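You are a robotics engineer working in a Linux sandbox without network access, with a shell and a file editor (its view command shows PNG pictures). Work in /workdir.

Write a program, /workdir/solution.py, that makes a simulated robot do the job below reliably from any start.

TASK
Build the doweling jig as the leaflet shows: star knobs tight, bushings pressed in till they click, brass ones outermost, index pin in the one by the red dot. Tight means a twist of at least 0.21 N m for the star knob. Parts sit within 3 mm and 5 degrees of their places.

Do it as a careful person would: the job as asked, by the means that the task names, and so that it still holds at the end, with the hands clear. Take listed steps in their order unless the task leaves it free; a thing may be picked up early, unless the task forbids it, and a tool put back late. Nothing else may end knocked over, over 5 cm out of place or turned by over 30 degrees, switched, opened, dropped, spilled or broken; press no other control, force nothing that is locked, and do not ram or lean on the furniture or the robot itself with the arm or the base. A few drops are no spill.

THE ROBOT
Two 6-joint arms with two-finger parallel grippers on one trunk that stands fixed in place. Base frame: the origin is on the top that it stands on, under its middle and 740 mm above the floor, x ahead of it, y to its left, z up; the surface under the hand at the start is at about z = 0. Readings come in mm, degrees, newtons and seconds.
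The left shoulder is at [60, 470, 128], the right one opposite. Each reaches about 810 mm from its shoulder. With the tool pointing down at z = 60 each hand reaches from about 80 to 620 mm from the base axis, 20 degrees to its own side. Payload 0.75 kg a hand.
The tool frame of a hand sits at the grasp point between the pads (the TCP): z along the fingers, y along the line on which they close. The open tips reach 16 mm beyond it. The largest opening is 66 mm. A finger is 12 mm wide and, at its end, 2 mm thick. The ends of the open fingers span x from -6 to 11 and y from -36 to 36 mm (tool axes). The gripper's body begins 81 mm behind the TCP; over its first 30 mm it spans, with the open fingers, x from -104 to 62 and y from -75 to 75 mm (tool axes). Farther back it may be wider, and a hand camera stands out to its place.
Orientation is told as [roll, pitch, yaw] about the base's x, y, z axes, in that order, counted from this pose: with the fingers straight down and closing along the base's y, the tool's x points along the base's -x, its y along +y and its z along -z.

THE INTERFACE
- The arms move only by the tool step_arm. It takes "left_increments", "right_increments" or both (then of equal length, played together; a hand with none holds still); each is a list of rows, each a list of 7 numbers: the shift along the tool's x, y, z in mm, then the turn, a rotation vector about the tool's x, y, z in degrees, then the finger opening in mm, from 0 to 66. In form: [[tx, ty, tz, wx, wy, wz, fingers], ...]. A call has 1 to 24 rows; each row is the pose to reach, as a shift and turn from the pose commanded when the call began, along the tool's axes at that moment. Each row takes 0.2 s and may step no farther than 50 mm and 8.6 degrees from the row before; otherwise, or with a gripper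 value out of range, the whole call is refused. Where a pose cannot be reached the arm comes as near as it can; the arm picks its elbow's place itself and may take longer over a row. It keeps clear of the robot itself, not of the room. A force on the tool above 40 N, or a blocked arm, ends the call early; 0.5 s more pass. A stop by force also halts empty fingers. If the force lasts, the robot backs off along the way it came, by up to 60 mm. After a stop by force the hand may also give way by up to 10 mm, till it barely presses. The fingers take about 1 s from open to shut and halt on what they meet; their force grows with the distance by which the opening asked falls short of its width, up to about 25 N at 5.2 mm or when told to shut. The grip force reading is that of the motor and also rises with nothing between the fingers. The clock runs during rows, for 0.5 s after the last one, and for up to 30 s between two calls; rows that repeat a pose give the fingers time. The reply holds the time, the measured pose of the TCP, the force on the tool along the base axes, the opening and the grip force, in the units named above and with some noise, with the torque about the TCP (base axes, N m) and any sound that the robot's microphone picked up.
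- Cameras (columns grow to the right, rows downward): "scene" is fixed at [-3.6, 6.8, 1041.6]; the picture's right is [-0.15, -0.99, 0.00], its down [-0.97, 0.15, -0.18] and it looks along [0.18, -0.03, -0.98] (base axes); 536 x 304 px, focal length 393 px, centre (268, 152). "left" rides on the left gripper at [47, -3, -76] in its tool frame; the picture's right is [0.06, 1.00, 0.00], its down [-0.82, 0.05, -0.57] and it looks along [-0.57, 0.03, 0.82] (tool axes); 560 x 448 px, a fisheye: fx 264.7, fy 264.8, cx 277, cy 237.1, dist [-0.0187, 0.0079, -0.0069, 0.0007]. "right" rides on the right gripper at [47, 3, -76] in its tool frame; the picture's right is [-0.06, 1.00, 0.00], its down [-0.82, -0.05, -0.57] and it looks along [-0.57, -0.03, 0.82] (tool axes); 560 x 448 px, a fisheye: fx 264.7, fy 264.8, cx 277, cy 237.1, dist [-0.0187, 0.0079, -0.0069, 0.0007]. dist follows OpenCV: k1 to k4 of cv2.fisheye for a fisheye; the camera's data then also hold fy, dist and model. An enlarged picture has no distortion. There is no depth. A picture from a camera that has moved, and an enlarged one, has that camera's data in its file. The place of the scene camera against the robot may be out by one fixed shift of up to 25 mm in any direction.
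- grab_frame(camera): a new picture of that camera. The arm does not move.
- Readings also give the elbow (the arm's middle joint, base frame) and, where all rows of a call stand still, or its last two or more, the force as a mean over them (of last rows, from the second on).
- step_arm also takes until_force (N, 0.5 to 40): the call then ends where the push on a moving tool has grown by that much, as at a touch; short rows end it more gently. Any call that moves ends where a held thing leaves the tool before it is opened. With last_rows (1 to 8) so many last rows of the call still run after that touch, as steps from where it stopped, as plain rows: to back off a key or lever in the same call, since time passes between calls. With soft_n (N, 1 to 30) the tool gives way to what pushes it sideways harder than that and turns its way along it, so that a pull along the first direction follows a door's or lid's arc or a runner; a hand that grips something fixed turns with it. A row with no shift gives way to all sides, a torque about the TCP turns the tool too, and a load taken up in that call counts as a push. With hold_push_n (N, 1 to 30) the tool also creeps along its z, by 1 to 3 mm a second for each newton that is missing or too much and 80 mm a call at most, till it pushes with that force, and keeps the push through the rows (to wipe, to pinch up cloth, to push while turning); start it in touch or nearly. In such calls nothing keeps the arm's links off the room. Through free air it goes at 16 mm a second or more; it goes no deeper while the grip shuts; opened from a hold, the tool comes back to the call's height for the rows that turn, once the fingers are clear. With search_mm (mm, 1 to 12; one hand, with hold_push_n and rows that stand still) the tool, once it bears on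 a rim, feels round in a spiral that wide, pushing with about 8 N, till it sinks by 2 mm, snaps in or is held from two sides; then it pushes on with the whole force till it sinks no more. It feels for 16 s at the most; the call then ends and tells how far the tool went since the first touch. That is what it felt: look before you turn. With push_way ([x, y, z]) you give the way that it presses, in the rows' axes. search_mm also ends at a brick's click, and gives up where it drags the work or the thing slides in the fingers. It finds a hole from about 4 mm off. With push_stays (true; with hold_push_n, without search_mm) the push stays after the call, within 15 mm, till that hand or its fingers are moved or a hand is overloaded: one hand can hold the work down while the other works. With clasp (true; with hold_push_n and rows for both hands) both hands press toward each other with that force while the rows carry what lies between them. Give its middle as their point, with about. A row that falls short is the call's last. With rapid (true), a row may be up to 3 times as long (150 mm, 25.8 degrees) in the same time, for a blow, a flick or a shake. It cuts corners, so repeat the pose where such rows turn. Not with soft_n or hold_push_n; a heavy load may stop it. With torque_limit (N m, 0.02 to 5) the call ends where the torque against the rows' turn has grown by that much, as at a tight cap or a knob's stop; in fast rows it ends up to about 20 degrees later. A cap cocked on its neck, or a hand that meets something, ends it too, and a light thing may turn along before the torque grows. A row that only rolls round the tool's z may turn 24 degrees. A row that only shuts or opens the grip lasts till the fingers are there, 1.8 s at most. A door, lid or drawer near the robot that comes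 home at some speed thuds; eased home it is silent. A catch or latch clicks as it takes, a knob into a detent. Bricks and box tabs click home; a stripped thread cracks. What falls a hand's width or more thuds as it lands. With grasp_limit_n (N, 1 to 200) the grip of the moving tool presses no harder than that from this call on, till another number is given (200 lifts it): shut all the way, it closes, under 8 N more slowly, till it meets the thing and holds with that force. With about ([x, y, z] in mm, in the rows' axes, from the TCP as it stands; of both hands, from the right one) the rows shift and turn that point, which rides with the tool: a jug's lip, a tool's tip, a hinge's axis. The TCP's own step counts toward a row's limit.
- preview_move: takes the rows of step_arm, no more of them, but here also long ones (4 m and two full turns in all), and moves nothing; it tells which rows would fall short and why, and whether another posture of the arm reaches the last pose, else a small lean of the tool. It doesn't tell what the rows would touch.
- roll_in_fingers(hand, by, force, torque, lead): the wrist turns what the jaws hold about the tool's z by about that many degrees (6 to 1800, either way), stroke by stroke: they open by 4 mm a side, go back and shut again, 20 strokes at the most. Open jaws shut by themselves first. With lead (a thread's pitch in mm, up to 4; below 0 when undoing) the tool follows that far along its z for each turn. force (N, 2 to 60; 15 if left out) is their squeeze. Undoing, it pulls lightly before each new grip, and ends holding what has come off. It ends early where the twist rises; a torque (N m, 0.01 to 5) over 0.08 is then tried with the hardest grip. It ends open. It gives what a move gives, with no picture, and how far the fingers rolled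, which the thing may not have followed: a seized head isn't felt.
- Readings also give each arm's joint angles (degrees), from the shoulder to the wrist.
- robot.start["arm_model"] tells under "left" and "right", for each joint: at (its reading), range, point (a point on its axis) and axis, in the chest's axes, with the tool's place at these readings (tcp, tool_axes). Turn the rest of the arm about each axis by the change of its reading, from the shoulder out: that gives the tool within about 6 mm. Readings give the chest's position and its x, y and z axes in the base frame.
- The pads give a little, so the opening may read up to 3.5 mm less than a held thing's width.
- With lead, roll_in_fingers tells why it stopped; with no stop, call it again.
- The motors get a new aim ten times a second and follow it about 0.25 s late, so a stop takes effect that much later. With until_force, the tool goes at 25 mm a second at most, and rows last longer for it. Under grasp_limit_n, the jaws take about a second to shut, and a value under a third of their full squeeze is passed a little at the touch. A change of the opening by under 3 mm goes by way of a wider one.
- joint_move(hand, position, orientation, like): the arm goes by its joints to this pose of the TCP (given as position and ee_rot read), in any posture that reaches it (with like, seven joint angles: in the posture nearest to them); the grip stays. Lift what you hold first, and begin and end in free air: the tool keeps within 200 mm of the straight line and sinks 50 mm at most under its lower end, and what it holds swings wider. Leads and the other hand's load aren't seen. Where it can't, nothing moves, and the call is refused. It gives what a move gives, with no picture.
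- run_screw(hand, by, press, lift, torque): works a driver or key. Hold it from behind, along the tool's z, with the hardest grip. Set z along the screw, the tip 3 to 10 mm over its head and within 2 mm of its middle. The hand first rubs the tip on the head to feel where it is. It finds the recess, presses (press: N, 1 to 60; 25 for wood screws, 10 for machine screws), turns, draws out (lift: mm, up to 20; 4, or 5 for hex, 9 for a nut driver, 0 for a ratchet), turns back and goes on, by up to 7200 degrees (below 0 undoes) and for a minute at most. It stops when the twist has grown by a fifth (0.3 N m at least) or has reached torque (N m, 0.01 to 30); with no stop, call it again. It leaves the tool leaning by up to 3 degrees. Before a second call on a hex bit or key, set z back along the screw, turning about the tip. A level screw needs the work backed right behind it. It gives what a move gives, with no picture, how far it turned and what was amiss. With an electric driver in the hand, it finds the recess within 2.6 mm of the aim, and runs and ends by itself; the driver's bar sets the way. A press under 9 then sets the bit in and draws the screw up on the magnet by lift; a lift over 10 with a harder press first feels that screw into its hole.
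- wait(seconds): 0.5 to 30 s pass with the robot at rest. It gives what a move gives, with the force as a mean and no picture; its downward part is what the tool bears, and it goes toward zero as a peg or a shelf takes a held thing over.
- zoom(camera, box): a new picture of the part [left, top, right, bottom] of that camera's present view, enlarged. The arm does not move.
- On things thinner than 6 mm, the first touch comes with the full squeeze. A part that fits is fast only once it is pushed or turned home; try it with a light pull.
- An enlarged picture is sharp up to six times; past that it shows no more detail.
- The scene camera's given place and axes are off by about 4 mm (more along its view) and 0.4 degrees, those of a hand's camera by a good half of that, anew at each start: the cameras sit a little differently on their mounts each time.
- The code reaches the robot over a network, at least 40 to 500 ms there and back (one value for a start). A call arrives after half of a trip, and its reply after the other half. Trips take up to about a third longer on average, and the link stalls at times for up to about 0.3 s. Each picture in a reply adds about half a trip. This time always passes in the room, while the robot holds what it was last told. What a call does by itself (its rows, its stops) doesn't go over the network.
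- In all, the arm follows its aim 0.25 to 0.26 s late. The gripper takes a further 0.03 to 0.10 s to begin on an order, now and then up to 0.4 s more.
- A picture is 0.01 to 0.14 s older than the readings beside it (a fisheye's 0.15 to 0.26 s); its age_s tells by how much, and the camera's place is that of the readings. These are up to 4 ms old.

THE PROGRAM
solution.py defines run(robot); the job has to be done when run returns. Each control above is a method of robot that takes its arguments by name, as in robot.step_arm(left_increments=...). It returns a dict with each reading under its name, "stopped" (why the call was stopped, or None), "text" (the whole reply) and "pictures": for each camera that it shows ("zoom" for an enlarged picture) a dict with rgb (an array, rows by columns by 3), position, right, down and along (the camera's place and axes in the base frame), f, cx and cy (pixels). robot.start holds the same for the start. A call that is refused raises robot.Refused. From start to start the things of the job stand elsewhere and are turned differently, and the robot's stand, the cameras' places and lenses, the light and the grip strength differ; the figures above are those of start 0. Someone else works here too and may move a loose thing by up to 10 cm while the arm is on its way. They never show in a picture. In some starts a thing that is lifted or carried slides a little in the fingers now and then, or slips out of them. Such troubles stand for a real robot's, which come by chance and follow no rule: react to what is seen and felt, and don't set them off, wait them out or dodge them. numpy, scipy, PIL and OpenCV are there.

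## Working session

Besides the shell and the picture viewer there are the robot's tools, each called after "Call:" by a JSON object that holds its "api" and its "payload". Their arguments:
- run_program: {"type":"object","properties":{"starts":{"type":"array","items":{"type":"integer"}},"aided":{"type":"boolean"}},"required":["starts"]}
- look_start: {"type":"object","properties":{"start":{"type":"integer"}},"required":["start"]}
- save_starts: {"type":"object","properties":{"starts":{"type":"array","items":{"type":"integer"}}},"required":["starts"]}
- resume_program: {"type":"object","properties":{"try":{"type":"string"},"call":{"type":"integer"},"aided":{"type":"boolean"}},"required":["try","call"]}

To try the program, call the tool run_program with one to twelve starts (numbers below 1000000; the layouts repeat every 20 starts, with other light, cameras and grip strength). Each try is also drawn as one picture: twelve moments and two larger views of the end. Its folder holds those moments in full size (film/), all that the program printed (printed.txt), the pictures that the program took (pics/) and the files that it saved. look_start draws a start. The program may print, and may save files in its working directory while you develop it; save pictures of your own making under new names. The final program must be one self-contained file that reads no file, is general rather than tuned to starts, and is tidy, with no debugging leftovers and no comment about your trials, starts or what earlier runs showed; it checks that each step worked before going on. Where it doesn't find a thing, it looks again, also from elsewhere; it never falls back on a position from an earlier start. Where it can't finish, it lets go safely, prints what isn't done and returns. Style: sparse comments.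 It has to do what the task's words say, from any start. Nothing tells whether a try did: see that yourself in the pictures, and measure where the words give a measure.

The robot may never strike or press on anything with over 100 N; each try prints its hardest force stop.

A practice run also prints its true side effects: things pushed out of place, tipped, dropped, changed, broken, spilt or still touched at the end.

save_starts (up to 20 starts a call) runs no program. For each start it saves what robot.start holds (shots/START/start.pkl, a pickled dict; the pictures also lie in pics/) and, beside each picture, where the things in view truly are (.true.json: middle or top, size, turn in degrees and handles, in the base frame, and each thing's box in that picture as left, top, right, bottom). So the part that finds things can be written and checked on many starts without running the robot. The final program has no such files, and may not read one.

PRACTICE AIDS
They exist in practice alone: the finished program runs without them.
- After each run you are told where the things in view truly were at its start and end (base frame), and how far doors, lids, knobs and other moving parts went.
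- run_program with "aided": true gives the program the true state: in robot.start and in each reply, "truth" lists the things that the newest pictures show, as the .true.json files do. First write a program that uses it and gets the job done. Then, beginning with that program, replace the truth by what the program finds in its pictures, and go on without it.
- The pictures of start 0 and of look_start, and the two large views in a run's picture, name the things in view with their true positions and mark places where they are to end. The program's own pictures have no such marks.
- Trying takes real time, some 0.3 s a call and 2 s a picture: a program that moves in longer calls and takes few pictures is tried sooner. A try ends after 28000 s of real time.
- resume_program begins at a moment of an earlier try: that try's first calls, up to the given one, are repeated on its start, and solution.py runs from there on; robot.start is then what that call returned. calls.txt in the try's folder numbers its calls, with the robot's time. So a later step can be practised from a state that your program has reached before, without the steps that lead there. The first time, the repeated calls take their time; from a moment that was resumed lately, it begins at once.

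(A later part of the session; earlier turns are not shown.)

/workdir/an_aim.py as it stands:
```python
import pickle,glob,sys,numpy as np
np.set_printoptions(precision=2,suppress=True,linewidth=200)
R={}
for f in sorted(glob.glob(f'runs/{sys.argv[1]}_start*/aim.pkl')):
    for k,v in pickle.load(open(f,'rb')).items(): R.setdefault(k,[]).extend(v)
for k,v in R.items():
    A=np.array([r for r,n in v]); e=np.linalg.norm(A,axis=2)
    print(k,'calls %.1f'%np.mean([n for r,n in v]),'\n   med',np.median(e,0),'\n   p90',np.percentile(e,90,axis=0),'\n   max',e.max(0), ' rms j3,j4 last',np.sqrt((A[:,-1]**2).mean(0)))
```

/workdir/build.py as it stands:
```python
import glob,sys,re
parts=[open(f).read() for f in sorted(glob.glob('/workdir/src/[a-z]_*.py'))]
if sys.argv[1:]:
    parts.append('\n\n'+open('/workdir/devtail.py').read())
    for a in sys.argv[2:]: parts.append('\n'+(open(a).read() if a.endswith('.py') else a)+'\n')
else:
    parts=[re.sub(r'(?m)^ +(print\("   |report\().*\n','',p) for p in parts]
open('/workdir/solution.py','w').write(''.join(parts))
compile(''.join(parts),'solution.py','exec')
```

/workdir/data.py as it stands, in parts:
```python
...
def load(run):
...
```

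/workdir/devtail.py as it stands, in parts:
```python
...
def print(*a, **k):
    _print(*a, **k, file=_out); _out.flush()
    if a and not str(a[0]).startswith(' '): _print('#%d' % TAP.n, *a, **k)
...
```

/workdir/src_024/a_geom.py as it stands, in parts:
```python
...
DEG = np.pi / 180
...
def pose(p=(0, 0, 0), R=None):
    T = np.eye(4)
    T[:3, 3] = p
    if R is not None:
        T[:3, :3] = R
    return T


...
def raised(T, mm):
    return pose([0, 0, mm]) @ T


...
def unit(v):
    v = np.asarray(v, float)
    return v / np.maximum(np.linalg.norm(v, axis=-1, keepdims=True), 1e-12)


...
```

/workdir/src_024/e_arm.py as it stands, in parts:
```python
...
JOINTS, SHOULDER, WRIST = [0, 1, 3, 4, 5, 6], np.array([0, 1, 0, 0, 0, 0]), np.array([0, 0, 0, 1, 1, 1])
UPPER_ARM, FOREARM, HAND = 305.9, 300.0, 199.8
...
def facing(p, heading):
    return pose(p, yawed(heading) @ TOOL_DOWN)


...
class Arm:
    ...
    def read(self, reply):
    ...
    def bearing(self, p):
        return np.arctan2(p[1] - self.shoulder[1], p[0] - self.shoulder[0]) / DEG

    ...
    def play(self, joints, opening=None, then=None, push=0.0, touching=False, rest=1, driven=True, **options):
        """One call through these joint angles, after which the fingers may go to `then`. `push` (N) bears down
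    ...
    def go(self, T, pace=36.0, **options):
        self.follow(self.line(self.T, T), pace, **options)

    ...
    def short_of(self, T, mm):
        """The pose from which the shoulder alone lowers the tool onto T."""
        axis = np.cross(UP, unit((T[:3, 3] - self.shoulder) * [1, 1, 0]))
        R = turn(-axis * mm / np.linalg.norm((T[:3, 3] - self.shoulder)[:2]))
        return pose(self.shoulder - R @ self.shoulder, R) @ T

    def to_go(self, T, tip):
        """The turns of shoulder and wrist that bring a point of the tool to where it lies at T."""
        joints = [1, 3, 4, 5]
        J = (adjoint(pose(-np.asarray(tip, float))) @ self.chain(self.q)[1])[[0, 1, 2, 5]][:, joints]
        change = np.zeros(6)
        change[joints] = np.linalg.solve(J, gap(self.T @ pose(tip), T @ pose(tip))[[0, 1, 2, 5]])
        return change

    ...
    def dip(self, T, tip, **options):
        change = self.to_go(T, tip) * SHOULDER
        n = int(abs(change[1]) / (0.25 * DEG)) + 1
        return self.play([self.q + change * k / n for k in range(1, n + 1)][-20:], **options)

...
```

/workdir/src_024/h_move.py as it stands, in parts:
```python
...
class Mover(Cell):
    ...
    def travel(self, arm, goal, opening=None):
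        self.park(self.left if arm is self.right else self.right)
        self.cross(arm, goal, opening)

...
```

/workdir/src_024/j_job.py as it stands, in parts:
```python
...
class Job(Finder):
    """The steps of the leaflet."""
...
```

```bash
cd /workdir && cat > x_aim.py <<'E'
def resid(arm, T, tip):
    c = arm.to_go(T, tip); return np.array([c[3], c[4]]) * (HAND + tip[2])
W34 = np.array([0, 0, 0, 1, 1, 0]); W5 = np.eye(6)[5]
def shake(a34, a5, reset=1.0, mask=np.ones(6)):
    def f(arm, T, tip, rec):
        for k in range(5):
            change = arm.to_go(T, tip) * WRIST
            if np.linalg.norm(change[3:5]) * (HAND + tip[2]) > 0.35 + 0.1 * k:
                q = arm.q + change
                arm.play([q + (W34 * a + W5 * b) * DEG for a, b in zip(a34, a5)], driven=False, touching=True)
                arm.command = arm.command + reset * (arm.q - q) * mask
                rec.append(resid(arm, T, tip))
            else:
                rec += [rec[-1]] * (5 - k); break
    return f
def aimD(arm, T, tip, rec):
    extra = np.zeros(6)
    for k in range(5):
        change = arm.to_go(T, tip) * WRIST
        if np.linalg.norm(change[3:5]) * (HAND + tip[2]) > 0.35 + 0.1 * k:
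            change *= abs(change) > np.r_[np.full(5, 0.25 / (HAND + tip[2])), 3 * DEG]
            q = arm.q
            extra *= (np.sign(extra) == np.sign(change))
            arm.play([q + change + extra], touching=True)
            extra += 0.12 * DEG * np.sign(change) * (abs(arm.q - q) < 0.5 * abs(change))
            rec.append(resid(arm, T, tip))
        else:
            rec += [rec[-1]] * (5 - k); break
def _run(robot):
    job = Job(robot); rng = np.random.default_rng(int(abs(robot.start['left_position'][0]) * 10)); out = {}
    dec = [0.8, -0.65, 0.5, -0.4, 0.3, -0.22, 0.15, -0.08, 0]
    S = dict(D=aimD, E=shake(dec, [0] * 9, 0.8, W34), F=shake(dec, [4, -4] * 4 + [0], 0.9), G=shake([0] * 9, [4, -4] * 4 + [0]),
             C8=shake([0] * 6, [7.5, 15, 22.5, 15, 7.5, 0]), C6=shake([0] * 8, [6, 12, 6, 0, -6, -12, -6, 0]), I=shake([0] * 9, [0] * 9))
    tip = np.array([0, 0, 24.0])
    for arm, spots in ((job.right, [(300, -30, -135), (150, 40, 20), (230, -90, 90), (200, -250, 0)]), (job.left, [(300, 20, 0), (140, 60, 60), (200, 300, -60)])):
        for x, y, roll in spots:
            for n, name in enumerate(rng.permutation(list(S))):
                p = np.array([x, y, 125.0]); T = facing(p, arm.bearing(p) + roll)
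                job.travel(arm, pose([*(-40 * unit(p - arm.shoulder)[:2]), 40]) @ T)
                arm.go(raised(T, 20), 20)
                T = pose([*rng.normal(0, 0.7, 2), 0]) @ T if 0 else T
                arm.go(arm.short_of(T, 7), 12, rest=2)
                T = pose([*rng.normal(0, 0.7, 2), 0]) @ T
                rec = [resid(arm, T, tip)]; n = TAP.n
                S[name](arm, T, tip, rec); n = TAP.n - n
                arm.dip(raised(T, -1), tip, touching=True)
                rec.append(resid(arm, T, tip))
                out.setdefault(str(name), []).append((np.array(rec), n))
    pickle.dump(out, open('aim.pkl', 'wb'))
E
python build.py dev x_aim.py
```

```text
(no output)
```

Call:
{"api": "run_program", "payload": {"starts": [163,165,162,173,161], "aided": true}}

```text
start 163: the program ran to its end; ended at 326 s after 161 calls; force stops 0; side effects: none; picture: runs/027_start163/film.png
truly, at the start (base frame, mm): beech jig fence middle [365.0, -60.0, 26.0], turned -118.0 degrees; drilled jig plate middle [215.0, 305.0, 13.0], turned 168.0 degrees; index pin middle [408.0, -250.0, 24.0], turned -15.0 degrees; thick washer middle [240.0, 205.0, 24.0], turned -90.0 degrees; thick washer middle [240.0, 155.0, 24.0], turned -90.0 degrees; brass drill bushing middle [304.0, -297.0, 35.0], turned -83.0 degrees; steel drill bushing middle [253.0, -303.0, 35.0], turned -83.0 degrees; steel drill bushing middle [272.0, -452.0, 35.0], turned -83.0 degrees; steel drill bushing middle [311.0, -346.0, 35.0], turned -83.0 degrees; steel drill bushing middle [265.0, -402.0, 35.0], turned -83.0 degrees; brass drill bushing middle [259.0, -353.0, 35.0], turned -83.0 degrees; star knob middle [197.0, -183.0, 12.0], turned -149.0 degrees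; star knob middle [113.0, -275.0, 12.0], turned 84.0 degrees; small primed panel middle [390.0, 650.0, 78.0], turned -90.0 degrees; bushing block middle [288.0, -374.0, 18.0], turned -83.0 degrees; small primed panel middle [320.0, 650.0, 78.0], turned -90.0 degrees
truly, at the end (base frame, mm): beech jig fence middle [365.0, -60.0, 26.0], turned -118.0 degrees; drilled jig plate middle [215.0, 305.0, 13.0], turned 168.0 degrees; index pin middle [408.0, -250.0, 24.0], turned -15.0 degrees; thick washer middle [240.0, 205.0, 24.0], turned -90.0 degrees; thick washer middle [240.0, 155.0, 24.0], turned -90.0 degrees; brass drill bushing middle [304.0, -297.0, 35.0], turned -83.0 degrees; steel drill bushing middle [253.0, -303.0, 35.0], turned -83.0 degrees; steel drill bushing middle [272.0, -452.0, 35.0], turned -83.0 degrees; steel drill bushing middle [311.0, -346.0, 35.0], turned -83.0 degrees; steel drill bushing middle [265.0, -402.0, 35.0], turned -83.0 degrees; brass drill bushing middle [259.0, -353.0, 35.0], turned -83.0 degrees; star knob middle [197.0, -183.0, 12.0], turned -149.0 degrees; star knob middle [113.0, -275.0, 12.0], turned 84.0 degrees; bushing block middle [288.0, -374.0, 18.0], turned -83.0 degrees; small primed panel middle [320.0, 650.0, 78.0], turned -90.0 degrees; small primed panel middle [390.0, 650.0, 78.0], turned -90.0 degrees
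#161 st):
  File "solution.py", line 2111, in run
    _run(TAP)
    ~~~~^^^^^
  File "solution.py", line 2162, in _run
    S[name](arm, T, tip, rec); n = TAP.n - n
    ~~~~~~~^^^^^^^^^^^^^^^^^^
  File "solution.py", line 2127, in f
    arm.play([q + (W34 * a + W5 * b) * DEG for a, b in zip(a34, a5)], driven=False, touching=True)
    ~~~~~~~~^^^^^^^^^^^^^^^^^^^^^^^^^^^^^^^^^^^^^^^^^^^^^^^^^^^^^^^^^^^^^^^^^^^^^^^^^^^^^^^^^^^^^^
  File "solution.py", line 872, in play
    reply = self.send(rows + [[*rows[-1][:6], self.asked]] * rest, q + lag + bear, options)
  File "solution.py", line 817, in send
    reply = self.cell.call("step_arm", **{self.side + "_increments": np.array(rows).tolist()}, **options)
  File "solution.py", line 987, in call
    raise Trouble(f"{name} was refused: {refusal}") from refusal
<run_path>.Trouble: step_arm was refused: row 2 steps farther than a row can; nothing moved

#161 sim 325 s real 251 s cpu 2 s

start 165: the program ran to its end; ended at 299 s after 153 calls; force stops 0; side effects: none; picture: runs/027_start165/film.png
truly, at the start (base frame, mm): beech jig fence middle [231.0, 58.0, 26.0], turned -124.0 degrees; drilled jig plate middle [230.0, 376.0, 16.0], turned 75.0 degrees; index pin middle [321.0, -201.0, 24.0], turned -150.0 degrees; thick washer middle [140.0, 305.0, 24.0], turned -90.0 degrees; thick washer middle [140.0, 255.0, 24.0], turned -90.0 degrees; brass drill bushing middle [243.0, -171.0, 35.0], turned -93.0 degrees; steel drill bushing middle [191.0, -169.0, 35.0], turned -93.0 degrees; steel drill bushing middle [183.0, -318.0, 35.0], turned -93.0 degrees; steel drill bushing middle [240.0, -221.0, 35.0], turned -93.0 degrees; steel drill bushing middle [186.0, -269.0, 35.0], turned -93.0 degrees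; brass drill bushing middle [188.0, -219.0, 35.0], turned -93.0 degrees; star knob middle [104.0, -121.0, 12.0], turned 19.0 degrees; star knob middle [3.0, -192.0, 12.0], turned 54.0 degrees; leaflet middle [457.0, 87.0, 133.0], turned -95.0 degrees; bushing block middle [213.0, -245.0, 18.0], turned -93.0 degrees
truly, at the end (base frame, mm): beech jig fence middle [231.0, 58.0, 26.0], turned -124.0 degrees; drilled jig plate middle [230.0, 376.0, 16.0], turned 75.0 degrees; index pin middle [321.0, -201.0, 24.0], turned -150.0 degrees; thick washer middle [140.0, 305.0, 24.0], turned -90.0 degrees; thick washer middle [140.0, 255.0, 24.0], turned -90.0 degrees; brass drill bushing middle [243.0, -171.0, 35.0], turned -93.0 degrees; steel drill bushing middle [191.0, -169.0, 35.0], turned -93.0 degrees; steel drill bushing middle [183.0, -318.0, 35.0], turned -93.0 degrees; steel drill bushing middle [240.0, -221.0, 35.0], turned -93.0 degrees; steel drill bushing middle [186.0, -269.0, 35.0], turned -93.0 degrees; brass drill bushing middle [188.0, -219.0, 35.0], turned -93.0 degrees; star knob middle [104.0, -121.0, 12.0], turned 19.0 degrees; star knob middle [3.0, -192.0, 12.0], turned 54.0 degrees; bushing block middle [213.0, -245.0, 18.0], turned -93.0 degrees; small primed panel middle [289.0, 750.0, 78.0], turned -90.0 degrees; leaflet middle [457.0, 87.0, 133.0], turned -95.0 degrees
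#153 st):
  File "solution.py", line 2111, in run
    _run(TAP)
    ~~~~^^^^^
  File "solution.py", line 2162, in _run
    S[name](arm, T, tip, rec); n = TAP.n - n
    ~~~~~~~^^^^^^^^^^^^^^^^^^
  File "solution.py", line 2127, in f
    arm.play([q + (W34 * a + W5 * b) * DEG for a, b in zip(a34, a5)], driven=False, touching=True)
    ~~~~~~~~^^^^^^^^^^^^^^^^^^^^^^^^^^^^^^^^^^^^^^^^^^^^^^^^^^^^^^^^^^^^^^^^^^^^^^^^^^^^^^^^^^^^^^
  File "solution.py", line 872, in play
    reply = self.send(rows + [[*rows[-1][:6], self.asked]] * rest, q + lag + bear, options)
  File "solution.py", line 817, in send
    reply = self.cell.call("step_arm", **{self.side + "_increments": np.array(rows).tolist()}, **options)
  File "solution.py", line 987, in call
    raise Trouble(f"{name} was refused: {refusal}") from refusal
<run_path>.Trouble: step_arm was refused: row 2 steps farther than a row can; nothing moved

#153 sim 299 s real 235 s cpu 2 s

start 162: the program ran to its end; ended at 312 s after 139 calls; force stops 0; side effects: none; picture: runs/027_start162/film.png
truly, at the start (base frame, mm): beech jig fence middle [272.0, 52.0, 26.0], turned -89.0 degrees; drilled jig plate middle [365.0, 222.0, 14.0], turned -100.0 degrees; index pin middle [434.0, -247.0, 24.0], turned 72.0 degrees; thick washer middle [240.0, 305.0, 24.0], turned -90.0 degrees; thick washer middle [240.0, 255.0, 24.0], turned -90.0 degrees; brass drill bushing middle [302.0, -167.0, 35.0], turned -88.0 degrees; steel drill bushing middle [250.0, -169.0, 35.0], turned -88.0 degrees; steel drill bushing middle [256.0, -319.0, 35.0], turned -88.0 degrees; steel drill bushing middle [304.0, -217.0, 35.0], turned -88.0 degrees; steel drill bushing middle [254.0, -269.0, 35.0], turned -88.0 degrees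; brass drill bushing middle [252.0, -219.0, 35.0], turned -88.0 degrees; star knob middle [190.0, -95.0, 12.0], turned -148.0 degrees; star knob middle [50.0, -180.0, 12.0], turned -82.0 degrees; bushing block middle [279.0, -243.0, 18.0], turned -88.0 degrees; leaflet middle [560.0, 102.0, 133.0], turned -88.0 degrees
truly, at the end (base frame, mm): beech jig fence middle [272.0, 52.0, 26.0], turned -89.0 degrees; drilled jig plate middle [365.0, 222.0, 14.0], turned -100.0 degrees; index pin middle [434.0, -247.0, 24.0], turned 72.0 degrees; thick washer middle [240.0, 305.0, 24.0], turned -90.0 degrees; thick washer middle [240.0, 255.0, 24.0], turned -90.0 degrees; brass drill bushing middle [302.0, -167.0, 35.0], turned -88.0 degrees; steel drill bushing middle [250.0, -169.0, 35.0], turned -88.0 degrees; steel drill bushing middle [256.0, -319.0, 35.0], turned -88.0 degrees; steel drill bushing middle [304.0, -217.0, 35.0], turned -88.0 degrees; steel drill bushing middle [254.0, -269.0, 35.0], turned -88.0 degrees; brass drill bushing middle [252.0, -219.0, 35.0], turned -88.0 degrees; star knob middle [190.0, -95.0, 12.0], turned -148.0 degrees; star knob middle [50.0, -180.0, 12.0], turned -82.0 degrees; bushing block middle [279.0, -243.0, 18.0], turned -88.0 degrees; small primed panel middle [320.0, 750.0, 78.0], turned -90.0 degrees; small primed panel middle [389.0, 750.0, 78.0], turned -90.0 degrees
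#139 st):
  File "solution.py", line 2111, in run
    _run(TAP)
    ~~~~^^^^^
  File "solution.py", line 2162, in _run
    S[name](arm, T, tip, rec); n = TAP.n - n
    ~~~~~~~^^^^^^^^^^^^^^^^^^
  File "solution.py", line 2127, in f
    arm.play([q + (W34 * a + W5 * b) * DEG for a, b in zip(a34, a5)], driven=False, touching=True)
    ~~~~~~~~^^^^^^^^^^^^^^^^^^^^^^^^^^^^^^^^^^^^^^^^^^^^^^^^^^^^^^^^^^^^^^^^^^^^^^^^^^^^^^^^^^^^^^
  File "solution.py", line 872, in play
    reply = self.send(rows + [[*rows[-1][:6], self.asked]] * rest, q + lag + bear, options)
  File "solution.py", line 817, in send
    reply = self.cell.call("step_arm", **{self.side + "_increments": np.array(rows).tolist()}, **options)
  File "solution.py", line 987, in call
    raise Trouble(f"{name} was refused: {refusal}") from refusal
<run_path>.Trouble: step_arm was refused: row 2 steps farther than a row can; nothing moved

#139 sim 312 s real 234 s cpu 2 s

start 173: the program ran to its end; ended at 278 s after 138 calls; force stops 0; side effects: none; picture: runs/027_start173/film.png
truly, at the start (base frame, mm): beech jig fence middle [145.0, -3.0, 26.0], turned -98.0 degrees; drilled jig plate middle [254.0, 283.0, 16.0], turned 73.0 degrees; index pin middle [301.0, -276.0, 29.0], turned -98.0 degrees; thick washer middle [140.0, 205.0, 24.0], turned -90.0 degrees; thick washer middle [140.0, 155.0, 24.0], turned -90.0 degrees; brass drill bushing middle [314.0, -177.0, 35.0], turned -98.0 degrees; steel drill bushing middle [263.0, -170.0, 35.0], turned -98.0 degrees; steel drill bushing middle [243.0, -319.0, 35.0], turned -98.0 degrees; steel drill bushing middle [307.0, -226.0, 35.0], turned -98.0 degrees; steel drill bushing middle [249.0, -269.0, 35.0], turned -98.0 degrees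; brass drill bushing middle [256.0, -220.0, 35.0], turned -98.0 degrees; star knob middle [64.0, -197.0, 12.0], turned -82.0 degrees; star knob middle [172.0, -236.0, 12.0], turned -6.0 degrees; leaflet middle [473.0, 26.0, 133.0], turned -85.0 degrees; bushing block middle [278.0, -248.0, 18.0], turned -98.0 degrees
truly, at the end (base frame, mm): beech jig fence middle [145.0, -3.0, 26.0], turned -98.0 degrees; drilled jig plate middle [254.0, 283.0, 16.0], turned 73.0 degrees; index pin middle [301.0, -276.0, 29.0], turned -98.0 degrees; thick washer middle [140.0, 205.0, 24.0], turned -90.0 degrees; thick washer middle [140.0, 155.0, 24.0], turned -90.0 degrees; brass drill bushing middle [314.0, -177.0, 35.0], turned -98.0 degrees; steel drill bushing middle [263.0, -170.0, 35.0], turned -98.0 degrees; steel drill bushing middle [243.0, -319.0, 35.0], turned -98.0 degrees; steel drill bushing middle [307.0, -226.0, 35.0], turned -98.0 degrees; steel drill bushing middle [249.0, -269.0, 35.0], turned -98.0 degrees; brass drill bushing middle [256.0, -220.0, 35.0], turned -98.0 degrees; star knob middle [64.0, -197.0, 12.0], turned -82.0 degrees; star knob middle [172.0, -236.0, 12.0], turned -6.0 degrees; bushing block middle [278.0, -248.0, 18.0], turned -98.0 degrees; small primed panel middle [289.0, 650.0, 78.0], turned -90.0 degrees; small primed panel middle [220.0, 650.0, 78.0], turned -90.0 degrees
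#138 st):
  File "solution.py", line 2111, in run
    _run(TAP)
    ~~~~^^^^^
  File "solution.py", line 2162, in _run
    S[name](arm, T, tip, rec); n = TAP.n - n
    ~~~~~~~^^^^^^^^^^^^^^^^^^
  File "solution.py", line 2127, in f
    arm.play([q + (W34 * a + W5 * b) * DEG for a, b in zip(a34, a5)], driven=False, touching=True)
    ~~~~~~~~^^^^^^^^^^^^^^^^^^^^^^^^^^^^^^^^^^^^^^^^^^^^^^^^^^^^^^^^^^^^^^^^^^^^^^^^^^^^^^^^^^^^^^
  File "solution.py", line 872, in play
    reply = self.send(rows + [[*rows[-1][:6], self.asked]] * rest, q + lag + bear, options)
  File "solution.py", line 817, in send
    reply = self.cell.call("step_arm", **{self.side + "_increments": np.array(rows).tolist()}, **options)
  File "solution.py", line 987, in call
    raise Trouble(f"{name} was refused: {refusal}") from refusal
<run_path>.Trouble: step_arm was refused: row 2 steps farther than a row can; nothing moved

#138 sim 278 s real 217 s cpu 2 s

start 161: the program ran to its end; ended at 317 s after 154 calls; force stops 0; side effects: none; picture: runs/027_start161/film.png
truly, at the start (base frame, mm): beech jig fence middle [224.0, 8.0, 26.0], turned -134.0 degrees; drilled jig plate middle [245.0, 460.0, 13.0], turned -87.0 degrees; index pin middle [348.0, -311.0, 29.0], turned -109.0 degrees; thick washer middle [140.0, 305.0, 24.0], turned -90.0 degrees; thick washer middle [140.0, 255.0, 24.0], turned -90.0 degrees; brass drill bushing middle [381.0, -217.0, 35.0], turned -109.0 degrees; steel drill bushing middle [332.0, -200.0, 35.0], turned -109.0 degrees; steel drill bushing middle [282.0, -341.0, 35.0], turned -109.0 degrees; steel drill bushing middle [365.0, -264.0, 35.0], turned -109.0 degrees; steel drill bushing middle [299.0, -294.0, 35.0], turned -109.0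 degrees; brass drill bushing middle [316.0, -247.0, 35.0], turned -109.0 degrees; star knob middle [194.0, -163.0, 12.0], turned -126.0 degrees; star knob middle [57.0, -155.0, 12.0], turned -31.0 degrees; leaflet middle [488.0, 97.0, 133.0], turned -97.0 degrees; bushing block middle [332.0, -279.0, 18.0], turned -109.0 degrees
truly, at the end (base frame, mm): beech jig fence middle [224.0, 8.0, 26.0], turned -134.0 degrees; drilled jig plate middle [245.0, 460.0, 13.0], turned -87.0 degrees; index pin middle [348.0, -311.0, 29.0], turned -109.0 degrees; thick washer middle [140.0, 305.0, 24.0], turned -90.0 degrees; thick washer middle [140.0, 255.0, 24.0], turned -90.0 degrees; brass drill bushing middle [381.0, -217.0, 35.0], turned -109.0 degrees; steel drill bushing middle [332.0, -200.0, 35.0], turned -109.0 degrees; steel drill bushing middle [282.0, -341.0, 35.0], turned -109.0 degrees; steel drill bushing middle [365.0, -264.0, 35.0], turned -109.0 degrees; steel drill bushing middle [299.0, -294.0, 35.0], turned -109.0 degrees; brass drill bushing middle [316.0, -247.0, 35.0], turned -109.0 degrees; star knob middle [194.0, -163.0, 12.0], turned -126.0 degrees; star knob middle [57.0, -155.0, 12.0], turned -31.0 degrees; bushing block middle [332.0, -279.0, 18.0], turned -109.0 degrees; small primed panel middle [289.0, 750.0, 78.0], turned -90.0 degrees; small primed panel middle [220.0, 750.0, 78.0], turned -90.0 degrees
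#154 st):
  File "solution.py", line 2111, in run
    _run(TAP)
    ~~~~^^^^^
  File "solution.py", line 2162, in _run
    S[name](arm, T, tip, rec); n = TAP.n - n
    ~~~~~~~^^^^^^^^^^^^^^^^^^
  File "solution.py", line 2127, in f
    arm.play([q + (W34 * a + W5 * b) * DEG for a, b in zip(a34, a5)], driven=False, touching=True)
    ~~~~~~~~^^^^^^^^^^^^^^^^^^^^^^^^^^^^^^^^^^^^^^^^^^^^^^^^^^^^^^^^^^^^^^^^^^^^^^^^^^^^^^^^^^^^^^
  File "solution.py", line 872, in play
    reply = self.send(rows + [[*rows[-1][:6], self.asked]] * rest, q + lag + bear, options)
  File "solution.py", line 817, in send
    reply = self.cell.call("step_arm", **{self.side + "_increments": np.array(rows).tolist()}, **options)
  File "solution.py", line 987, in call
    raise Trouble(f"{name} was refused: {refusal}") from refusal
<run_path>.Trouble: step_arm was refused: row 2 steps farther than a row can; nothing moved

#154 sim 316 s real 246 s cpu 2 s
```

```bash
cd /workdir && python an_aim.py 027
```

```text
(no output)
```

```bash
cd /workdir && python - <<'E'
s=open('x_aim.py').read()
s=s.replace("F=shake(dec, [4, -4] * 4 + [0], 0.9)","F=shake(dec, [3, -3] * 4 + [0], 0.9)")
s=s.replace("""n))
    pickle.dump(out, open('aim.pkl', 'wb'))""","""n))
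                pickle.dump(out, open('aim.pkl', 'wb'))""")
s=s.replace("for x, y, roll in spots:","for x, y, roll in spots * 2:")
open('x_aim.py','w').write(s)
E
python build.py dev x_aim.py
```

```text
(no output)
```

Call:
{"api": "run_program", "payload": {"starts": [163,165,162], "aided": true}}

```text
start 163: the program ran to its end; ended at 1244 s after 614 calls; force stops 0; side effects: none; picture: runs/028_start163/film.png
truly, at the start (base frame, mm): beech jig fence middle [365.0, -60.0, 26.0], turned -118.0 degrees; drilled jig plate middle [215.0, 305.0, 13.0], turned 168.0 degrees; index pin middle [408.0, -250.0, 24.0], turned -15.0 degrees; thick washer middle [240.0, 205.0, 24.0], turned -90.0 degrees; thick washer middle [240.0, 155.0, 24.0], turned -90.0 degrees; brass drill bushing middle [304.0, -297.0, 35.0], turned -83.0 degrees; steel drill bushing middle [253.0, -303.0, 35.0], turned -83.0 degrees; steel drill bushing middle [272.0, -452.0, 35.0], turned -83.0 degrees; steel drill bushing middle [311.0, -346.0, 35.0], turned -83.0 degrees; steel drill bushing middle [265.0, -402.0, 35.0], turned -83.0 degrees; brass drill bushing middle [259.0, -353.0, 35.0], turned -83.0 degrees; star knob middle [197.0, -183.0, 12.0], turned -149.0 degrees; star knob middle [113.0, -275.0, 12.0], turned 84.0 degrees; small primed panel middle [390.0, 650.0, 78.0], turned -90.0 degrees; bushing block middle [288.0, -374.0, 18.0], turned -83.0 degrees; small primed panel middle [320.0, 650.0, 78.0], turned -90.0 degrees
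truly, at the end (base frame, mm): beech jig fence middle [365.0, -60.0, 26.0], turned -118.0 degrees; drilled jig plate middle [215.0, 305.0, 13.0], turned 168.0 degrees; index pin middle [408.0, -250.0, 24.0], turned -15.0 degrees; thick washer middle [240.0, 205.0, 24.0], turned -90.0 degrees; thick washer middle [240.0, 155.0, 24.0], turned -90.0 degrees; brass drill bushing middle [304.0, -297.0, 35.0], turned -83.0 degrees; steel drill bushing middle [253.0, -303.0, 35.0], turned -83.0 degrees; steel drill bushing middle [272.0, -452.0, 35.0], turned -83.0 degrees; steel drill bushing middle [311.0, -346.0, 35.0], turned -83.0 degrees; steel drill bushing middle [265.0, -402.0, 35.0], turned -83.0 degrees; brass drill bushing middle [259.0, -353.0, 35.0], turned -83.0 degrees; star knob middle [197.0, -183.0, 12.0], turned -149.0 degrees; star knob middle [113.0, -275.0, 12.0], turned 84.0 degrees; bushing block middle [288.0, -374.0, 18.0], turned -83.0 degrees; small primed panel middle [320.0, 650.0, 78.0], turned -90.0 degrees; small primed panel middle [390.0, 650.0, 78.0], turned -90.0 degrees
#614 sim 1244 s real 853 s cpu 8 s

start 165: the program ran to its end; ended at 1231 s after 614 calls; force stops 0; side effects: none; picture: runs/028_start165/film.png
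truly, at the start (base frame, mm): beech jig fence middle [231.0, 58.0, 26.0], turned -124.0 degrees; drilled jig plate middle [230.0, 376.0, 16.0], turned 75.0 degrees; index pin middle [321.0, -201.0, 24.0], turned -150.0 degrees; thick washer middle [140.0, 305.0, 24.0], turned -90.0 degrees; thick washer middle [140.0, 255.0, 24.0], turned -90.0 degrees; brass drill bushing middle [243.0, -171.0, 35.0], turned -93.0 degrees; steel drill bushing middle [191.0, -169.0, 35.0], turned -93.0 degrees; steel drill bushing middle [183.0, -318.0, 35.0], turned -93.0 degrees; steel drill bushing middle [240.0, -221.0, 35.0], turned -93.0 degrees; steel drill bushing middle [186.0, -269.0, 35.0], turned -93.0 degrees; brass drill bushing middle [188.0, -219.0, 35.0], turned -93.0 degrees; star knob middle [104.0, -121.0, 12.0], turned 19.0 degrees; star knob middle [3.0, -192.0, 12.0], turned 54.0 degrees; leaflet middle [457.0, 87.0, 133.0], turned -95.0 degrees; bushing block middle [213.0, -245.0, 18.0], turned -93.0 degrees
truly, at the end (base frame, mm): beech jig fence middle [231.0, 58.0, 26.0], turned -124.0 degrees; drilled jig plate middle [230.0, 376.0, 16.0], turned 75.0 degrees; index pin middle [321.0, -201.0, 24.0], turned -150.0 degrees; thick washer middle [140.0, 305.0, 24.0], turned -90.0 degrees; thick washer middle [140.0, 255.0, 24.0], turned -90.0 degrees; brass drill bushing middle [243.0, -171.0, 35.0], turned -93.0 degrees; steel drill bushing middle [191.0, -169.0, 35.0], turned -93.0 degrees; steel drill bushing middle [183.0, -318.0, 35.0], turned -93.0 degrees; steel drill bushing middle [240.0, -221.0, 35.0], turned -93.0 degrees; steel drill bushing middle [186.0, -269.0, 35.0], turned -93.0 degrees; brass drill bushing middle [188.0, -219.0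, 35.0], turned -93.0 degrees; star knob middle [104.0, -121.0, 12.0], turned 19.0 degrees; star knob middle [3.0, -192.0, 12.0], turned 54.0 degrees; bushing block middle [213.0, -245.0, 18.0], turned -93.0 degrees; leaflet middle [457.0, 87.0, 133.0], turned -95.0 degrees
#614 sim 1231 s real 874 s cpu 8 s

start 162: the program ran to its end; ended at 1447 s after 639 calls; force stops 0; side effects: none; picture: runs/028_start162/film.png
truly, at the start (base frame, mm): beech jig fence middle [272.0, 52.0, 26.0], turned -89.0 degrees; drilled jig plate middle [365.0, 222.0, 14.0], turned -100.0 degrees; index pin middle [434.0, -247.0, 24.0], turned 72.0 degrees; thick washer middle [240.0, 305.0, 24.0], turned -90.0 degrees; thick washer middle [240.0, 255.0, 24.0], turned -90.0 degrees; brass drill bushing middle [302.0, -167.0, 35.0], turned -88.0 degrees; steel drill bushing middle [250.0, -169.0, 35.0], turned -88.0 degrees; steel drill bushing middle [256.0, -319.0, 35.0], turned -88.0 degrees; steel drill bushing middle [304.0, -217.0, 35.0], turned -88.0 degrees; steel drill bushing middle [254.0, -269.0, 35.0], turned -88.0 degrees; brass drill bushing middle [252.0, -219.0, 35.0], turned -88.0 degrees; star knob middle [190.0, -95.0, 12.0], turned -148.0 degrees; star knob middle [50.0, -180.0, 12.0], turned -82.0 degrees; bushing block middle [279.0, -243.0, 18.0], turned -88.0 degrees; leaflet middle [560.0, 102.0, 133.0], turned -88.0 degrees
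truly, at the end (base frame, mm): beech jig fence middle [272.0, 52.0, 26.0], turned -89.0 degrees; drilled jig plate middle [365.0, 222.0, 14.0], turned -100.0 degrees; index pin middle [434.0, -247.0, 24.0], turned 72.0 degrees; thick washer middle [240.0, 305.0, 24.0], turned -90.0 degrees; thick washer middle [240.0, 255.0, 24.0], turned -90.0 degrees; brass drill bushing middle [302.0, -167.0, 35.0], turned -88.0 degrees; steel drill bushing middle [250.0, -169.0, 35.0], turned -88.0 degrees; steel drill bushing middle [256.0, -319.0, 35.0], turned -88.0 degrees; steel drill bushing middle [304.0, -217.0, 35.0], turned -88.0 degrees; steel drill bushing middle [254.0, -269.0, 35.0], turned -88.0 degrees; brass drill bushing middle [252.0, -219.0, 35.0], turned -88.0 degrees; star knob middle [190.0, -95.0, 12.0], turned -148.0 degrees; star knob middle [50.0, -180.0, 12.0], turned -82.0 degrees; bushing block middle [279.0, -243.0, 18.0], turned -88.0 degrees; leaflet middle [560.0, 102.0, 133.0], turned -88.0 degrees
#639 sim 1447 s real 965 s cpu 8 s
```

```bash
cd /workdir && python an_aim.py 028
```

```text
I calls 2.5 
   med [1.15 0.64 0.5  0.49 0.43 0.43 0.68] 
   p90 [2.15 1.51 0.85 0.99 0.74 0.61 1.54] 
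   max [2.78 1.87 1.17 1.84 1.8  0.89 2.01]  rms j3,j4 last [0.59 0.69]
F calls 2.2 
   med [1.14 0.73 0.46 0.34 0.34 0.34 0.6 ] 
   p90 [2.34 1.31 1.16 0.77 0.54 0.53 1.16] 
   max [2.73 1.96 1.97 1.6  0.97 0.64 1.92]  rms j3,j4 last [0.39 0.68]
E calls 2.0 
   med [1.17 0.59 0.42 0.39 0.37 0.37 0.84] 
   p90 [2.11 1.33 1.1  0.58 0.55 0.55 1.43] 
   max [2.91 1.6  1.38 1.35 0.96 1.53 2.56]  rms j3,j4 last [0.56 0.87]
C8 calls 2.2 
   med [1.15 0.72 0.44 0.41 0.41 0.41 0.6 ] 
   p90 [1.91 1.28 0.94 0.9  0.62 0.61 0.98] 
   max [2.25 2.45 1.24 1.32 1.01 0.74 1.27]  rms j3,j4 last [0.32 0.58]
D calls 2.7 
   med [1.08 0.76 0.57 0.43 0.39 0.37 0.71] 
   p90 [2.09 1.25 1.01 1.06 0.93 0.9  1.32] 
   max [2.83 1.7  1.62 1.63 1.6  1.2  2.35]  rms j3,j4 last [0.57 0.67]
G calls 2.4 
   med [1.33 0.59 0.44 0.38 0.37 0.37 0.56] 
   p90 [2.13 1.15 1.05 0.82 0.63 0.55 1.13] 
   max [2.5  1.98 1.66 1.49 1.88 1.24 2.06]  rms j3,j4 last [0.37 0.67]
C6 calls 2.2 
   med [1.31 0.6  0.43 0.39 0.35 0.34 0.56] 
   p90 [2.67 1.15 1.08 0.96 0.52 0.51 1.36] 
   max [3.18 2.07 1.53 1.52 1.3  0.71 2.05]  rms j3,j4 last [0.57 0.52]
```

```bash
cd /workdir && cat src/d_belief.py | sed -n 75,139p; awk '/== step 11/{p=1} /== step 13/{p=0} p' runs/024_start162/detail.txt | grep -vE "match brass|push" | cut -c1-130
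```

```text
        self.P = (self.P + self.P.T) / 2


class Part:
    """A thing whose pose is kept against what carries it: the table, a hand or another part."""

    def __init__(self, belief, kind, name):
        self.belief, self.kind, self.shape, self.name = belief, kind, kind.shape, name
        self.parent, self.known, self.last = None, False, None
        self.seat, self.turned, self.fast = None, 0.0, False

    def frame(self):
        own = self.belief.frame(self)
        return self.parent.frame() @ own if self.parent else own

    @property
    def T(self):
        return self.frame().T

    @property
    def local(self):
        return self.belief.value[self]

    @property
    def root(self):
        """The part that has to move for this one to move."""
        return self.parent.root if isinstance(self.parent, Part) else self

    @property
    def placed(self):
        return self.known and self.root.known

    @property
    def held(self):
        return self.known and self.parent is not None and not isinstance(self.parent, Part)

    def cloud(self):
        return apply(self.T, self.shape.cloud())

    def put(self, parent, T, noise):
        self.parent, self.known = parent, True
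        self.belief.set(self, T, noise)

    def hand_to(self, parent, noise):
        self.put(parent, parent.frame().inverse() @ self.frame() if parent else self.frame(), noise)

    def turn(self, deg):
        """Names another of its like sides the front."""
        self.put(self.parent, self.belief.frame(self) @ flat(0, 0, 0, deg), 0)

    def lose(self):
        if self.known:
            self.last = self.T
            self.hand_to(None, doubt(1, 1))
        self.known = False

    def loosen(self, mm, deg):
        self.belief.loosen(self, doubt(mm, deg))

    def rests(self):
        """Takes in that the part stands upright on the table."""
        T = self.T
        level = pose([*T[:2, 3], self.kind.height], align(T[:3, 2], UP) @ T[:3, :3])
        H = np.diag([0, 0, 1 / 0.2 ** 2, 1 / (0.1 * DEG) ** 2, 1 / (0.1 * DEG) ** 2, 0])
        self.belief.observe(self.frame, level, H, np.zeros(6), 0)
 == step 11 fit_bushing call 316 t 717
  #318 match bushing block ok  q0.98 n170 s1 [ 0.1  0.2 -0.1]
  #329 match plate ok  q0.99 n154 s3 [0.7 1.5 0.1]
  #331 match plate ok  q0.95 n155 s2 [-0.4 -0.1 -0. ]
  #336 aimed [0.1 1.6 6.8] [-0.3 -0.2  0.2] F [-2.2 -3.6 -3.2] w 16.0
  #337 dipped [-0.5  0.9  0. ] [-0.2  0.6  0.2] F [ -8.3 -12.2   5.6] w 16.0
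  #338 wiggled [-0.3  0.9 -0. ] [ 0.1  0.5 -0.4] F [-4.7 -7.2  8. ] w 16.0
  #339 wiggled [-0.6  0.3 -0. ] [ 0.1  0.7 -0.1] F [ -7.  -10.4   6.2] w 16.0
Trying again: the brass bushing did not go in.
  #343 match plate ok  q0.99 n159 s0 [ 0.  -0.1 -0. ]
  #345 match plate ok  q0.96 n154 s1 [-0.1  0.2 -0. ]
  #350 aimed [-0.5  1.5  6.6] [-0.2 -0.4  0.2] F [ 1.1  0.6 -1.8] w 16.0
  #351 dipped [-0.8  0.6  0.3] [0.  0.3 0.2] F [-4.2 -7.2  7.8] w 16.0
  #352 wiggled [-1.1 -0.3  0.1] [ 0.3  0.5 -0.4] F [-3.6 -8.1  6.1] w 16.0
  #353 wiggled [-1.  -0.1  0. ] [ 0.3  0.4 -0. ] F [ 5.4  9.6 10.9] w 16.0
Trying again: the brass bushing did not go in.
  #357 match plate ok  q1.00 n156 s0 [ 0.1  0.2 -0.1]
  #359 match plate ok  q0.98 n144 s1 [ 0.1 -0.1 -0.1]
  #360 aimed [-0.3  0.8  6.8] [-0.1 -0.6 -0.2] F [ 2.4  4.7 -5.7] w 16.0
  #361 dipped [-0.2 -0.8 -5.3] [ 0.2  0.6 -0.1] F [-3.5 -6.7  2.1] w 16.0
  #363 step_arm: heard: snap
   click 1
 == step 12 fit_bushing call 365 t 818
  #367 match bushing block ok  q1.00 n83 s4 [ 0.1  0.3 -0.2]
  #379 match plate ok  q0.97 n172 s1 [ 0.2 -0.2  0.3]
  #381 match plate ok  q0.98 n157 s1 [-0.2  0.  -0.2]
  #386 aimed [0.5 2.1 4.1] [ 0.  -0.8  0.2] F [ 1.5  4.3 -0.4] w 16.0
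  #387 dipped [0.1 2.2 0.6] [ 0.  -0.6  0.2] F [ -4.  -13.9   5.1] w 16.0
  #388 wiggled [-0.4 -0.5  0.3] [-0.2 -0.1 -0.3] F [ 0.7 -1.6  7.3] w 16.0
  #389 wiggled [-0.1  0.4  0.6] [ 0.  -0.3  0.1] F [-2.3 -7.5  5.1] w 16.0
Trying again: the brass bushing did not go in.
  #393 match plate ok  q0.94 n175 s0 [0.1 0.  0.1]
  #395 match plate ok  q0.96 n160 s1 [-0.1 -0.2  0.1]
  #395 aimed [-0.2  0.9  5.6] [ 0.2 -2.3 -0.1] F [0.4 1.3 4.9] w 16.0
  #396 dipped [-0.3 -1.3 -3.1] [ 0.1 -1.2  0. ] F [-2.2 -9.5  0.5] w 16.0
  #398 step_arm: heard: snap
   click 1
```

```bash
cd /workdir && cat st.py | head -40; python st.py 022 023 024 2>&1 | tail -30
```

```text
import sys,glob,re,numpy as np
rows=[]
for r in sys.argv[1:]:
  for d in sorted(glob.glob(f'runs/{r}_start*')):
    name=None
    for s in re.split(r'(?=  #\d+ aimed)',open(d+'/detail.txt').read()):
        m=re.match(r'  #(\d+) aimed \[(.*?)\]',s)
        if m:
            a=np.array(m[2].split(),float); dp=np.array(re.search(r'dipped \[(.*?)\]',s)[1].split(),float)
            head=s.split(' == step')[0]
            rows.append((d[-3:],m[1],name,np.linalg.norm(a[:2]),np.linalg.norm(dp[:2]),dp[2],head.count('wiggled'),'FAIL' if re.search('did not go in|sticks',head) else ''))
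        g=re.findall(r'match (.*?) ok .*grip',s)
        if g: name=g[-1].split()[-1]
for k in ('plate','washer','knob','bushing','pin'):
    R=[r for r in rows if r[2]==k]
    print(k,len(R),'aim err med %.1f 90%% %.1f'%tuple(np.percentile([r[3] for r in R],[50,90])),'dip err med %.1f 90%% %.1f'%tuple(np.percentile([r[4] for r in R],[50,90])),'wiggled',sum(r[6]>0 for r in R),'fail',sum(bool(r[7]) for r in R))
    print('   ',[(r[0],r[1],round(r[3],1),round(r[4],1),r[6],r[7]) for r in R if r[6] or r[7]].__repr__().replace('np.float64','').replace("'",'').replace('(','').replace('),',' |').replace(')',''))
plate 28 aim err med 1.1 90% 1.7 dip err med 1.0 90% 2.1 wiggled 11 fail 5
    [128, 82, 2.3 | 2.4 | 2, FAIL | 128, 100, 0.4 | 2.0 | 2, FAIL | 133, 79, 1.0 | 0.4 | 2, FAIL | 133, 97, 0.9 | 0.8 | 2, FAIL | 138, 80, 1.2 | 1.6 | 1,  | 139, 80, 1.0 | 1.0 | 1,  | 142, 76, 0.8 | 1.9 | 1,  | 153, 90, 1.3 | 0.7 | 2, FAIL | 162, 84, 0.6 | 0.7 | 1,  | 173, 99, 3.1 | 2.8 | 1,  | 178, 82, 1.6 | 1.3 | 1, ]
washer 48 aim err med 1.3 90% 2.1 dip err med 1.3 90% 1.9 wiggled 14 fail 2
    [124, 105, 1.4 | 1.1 | 1,  | 128, 166, 1.7 | 1.6 | 1,  | 138, 122, 0.9 | 1.7 | 1, FAIL | 139, 103, 2.5 | 1.7 | 1,  | 140, 139, 0.1 | 3.2 | 1,  | 141, 134, 2.2 | 3.2 | 1,  | 145, 106, 1.5 | 1.7 | 1,  | 158, 119, 1.2 | 1.9 | 1,  | 160, 130, 2.9 | 1.8 | 1,  | 162, 128, 0.6 | 1.7 | 2,  | 165, 114, 1.9 | 2.0 | 2, FAIL | 165, 129, 0.3 | 1.8 | 1,  | 165, 153, 1.3 | 1.4 | 2,  | 173, 143, 1.0 | 1.7 | 1, ]
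knob 44 aim err med 0.9 90% 1.9 dip err med 0.6 90% 1.7 wiggled 0 fail 0
    []
bushing 110 aim err med 1.0 90% 2.0 dip err med 0.8 90% 2.2 wiggled 31 fail 8
    [123, 264, 2.1 | 1.9 | 1,  | 123, 360, 1.1 | 1.9 | 2,  | 123, 386, 3.0 | 2.6 | 2,  | 128, 348, 0.6 | 1.1 | 1,  | 128, 368, 1.4 | 0.2 | 1,  | 128, 409, 1.0 | 1.0 | 1,  | 128, 437, 2.9 | 1.3 | 1,  | 130, 302, 2.3 | 1.6 | 1,  | 130, 322, 0.6 | 0.3 | 1,  | 130, 343, 1.4 | 0.3 | 1,  | 135, 290, 1.6 | 2.2 | 2, FAIL | 135, 330, 1.9 | 1.6 | 1,  | 135, 404, 0.6 | 0.5 | 1,  | 135, 427, 1.2 | 0.5 | 1,  | 137, 277, 0.2 | 1.4 | 1,  | 137, 352, 1.9 | 2.5 | 2, FAIL | 139, 272, 1.4 | 0.9 | 2, FAIL | 140, 318, 2.6 | 1.8 | 2,  | 140, 383, 0.7 | 0.6 | 1,  | 142, 326, 1.4 | 1.2 | 2, FAIL | 142, 341, 1.8 | 1.6 | 2, FAIL | 158, 334, 0.9 | 2.3 | 1,  | 158, 358, 1.9 | 1.7 | 2,  | 158, 382, 3.7 | 3.2 | 2,  | 162, 336, 1.6 | 1.0 | 2, FAIL | 162, 350, 1.6 | 1.0 | 2, FAIL | 162, 386, 2.2 | 2.2 | 2, FAIL | 164, 377, 0.8 | 1.1 | 1,  | 173, 337, 0.7 | 2.3 | 1,  | 173, 362, 3.4 | 2.2 | 2,  | 178, 360, 1.6 | 2.0 | 1, ]
pin 18 aim err med 1.4 90% 2.3 dip err med 0.7 90% 1.9 wiggled 6 fail 2
    [124, 423, 1.1 | 1.9 | 1,  | 128, 463, 1.5 | 2.0 | 1, FAIL | 130, 426, 1.5 | 1.4 | 2, FAIL | 130, 440, 2.4 | 0.9 | 1,  | 135, 455, 0.4 | 0.6 | 1,  | 162, 420, 2.3 | 2.8 | 2, ]
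```

```bash
cd /workdir && python - <<'E'
import pickle,glob,numpy as np
np.set_printoptions(precision=2,suppress=True,linewidth=200)
D=[];E=[]
for f in glob.glob('runs/028_*/log.pkl'):
    L=pickle.load(open(f,'rb')); prevG=False
    for (n0,k0,e0),(n,k,e) in zip(L,L[1:]):
        s='left' if 'left_increments' in k else 'right'; r=np.array(k[s+'_increments'])
        G=len(r)==10 and 7.5<abs(r[0,5]-r[1,5])<8.5 and np.ptp(r[:,3:5],axis=0).max()<.5
        if G: (E if prevG else D).append(e[s+'_position'][2]-e0[s+'_position'][2])
        prevG=G
for X in (D,E): print(len(X),np.percentile(X,[0,5,25,50,75,95,100]))
E
sed -n 1,75p src/d_belief.py
```

```text
39 [-2.4  -0.44 -0.1   0.1   0.3   0.86  2.  ]
61 [-1.9 -1.2 -0.1  0.1  0.3  0.8  1.6]


# ---------------------------------------------------------------- what is known

SLOTS = 25


def doubt(mm, deg):
    return np.diag(np.r_[np.broadcast_to(mm, 3), np.broadcast_to(deg, 3) * DEG] ** 2)


def adjoint(T):
    A = np.zeros((6, 6))
    A[:3, :3] = A[3:, 3:] = T[:3, :3]
    A[:3, 3:] = skew(T[:3, 3]) @ T[:3, :3]
    return A


class Frame:
    """A pose, with how it depends on the unknowns."""

    def __init__(self, T, J=None):
        self.T, self.J = T, np.zeros((6, 6 * SLOTS)) if J is None else J

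    def __matmul__(self, other):
        other = other if isinstance(other, Frame) else Frame(other)
        return Frame(self.T @ other.T, adjoint(inv(other.T)) @ self.J + other.J)

    def inverse(self):
        return Frame(inv(self.T), -adjoint(self.T) @ self.J)


class Belief:
    """One Kalman filter over the arms' errors and the parts' poses."""

    def __init__(self):
        self.value, self.rows = {}, {}
        self.P = np.zeros((6 * SLOTS, 6 * SLOTS))

    def pick(self, key):
        return np.eye(6, 6 * SLOTS, self.rows[key].start)

    def frame(self, key):
        return Frame(self.value[key], self.pick(key))

    def set(self, key, frame, noise):
        frame = frame if isinstance(frame, Frame) else Frame(frame)
        rows = self.rows.setdefault(key, slice(6 * len(self.rows), 6 * len(self.rows) + 6))
        cross = frame.J @ self.P
        self.P[rows], self.P[:, rows] = cross, cross.T
        self.P[rows, rows] = cross @ frame.J.T + noise
        self.value[key] = frame.T

    def loosen(self, key, noise):
        self.P[self.rows[key], self.rows[key]] += noise

    def fade(self, key, kept, noise):
        value = nudge(kept * gap(np.eye(4), self.value[key]))
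        self.set(key, Frame(value, kept * self.pick(key)), (1 - kept * kept) * noise)

    def cov(self, frame):
        return frame.J @ self.P @ frame.J.T

    def observe(self, predict, T, H, b, noise):
        """Takes in a measured pose T with information H and gradient b."""
        before, dx = dict(self.value), np.zeros(len(self.P))
        for _ in range(3):
            frame = predict()
            gain = self.P @ frame.J.T @ np.linalg.inv(np.eye(6) + H @ (self.cov(frame) + noise))
            dx = gain @ (b + H @ (gap(frame.T, T) + frame.J @ dx))
            for key, value in before.items():
                d = dx[self.rows[key]]
                self.value[key] = value + d if value.ndim == 1 else value @ nudge(d)
        self.P -= gain @ H @ frame.J @ self.P
        self.P = (self.P + self.P.T) / 2
```

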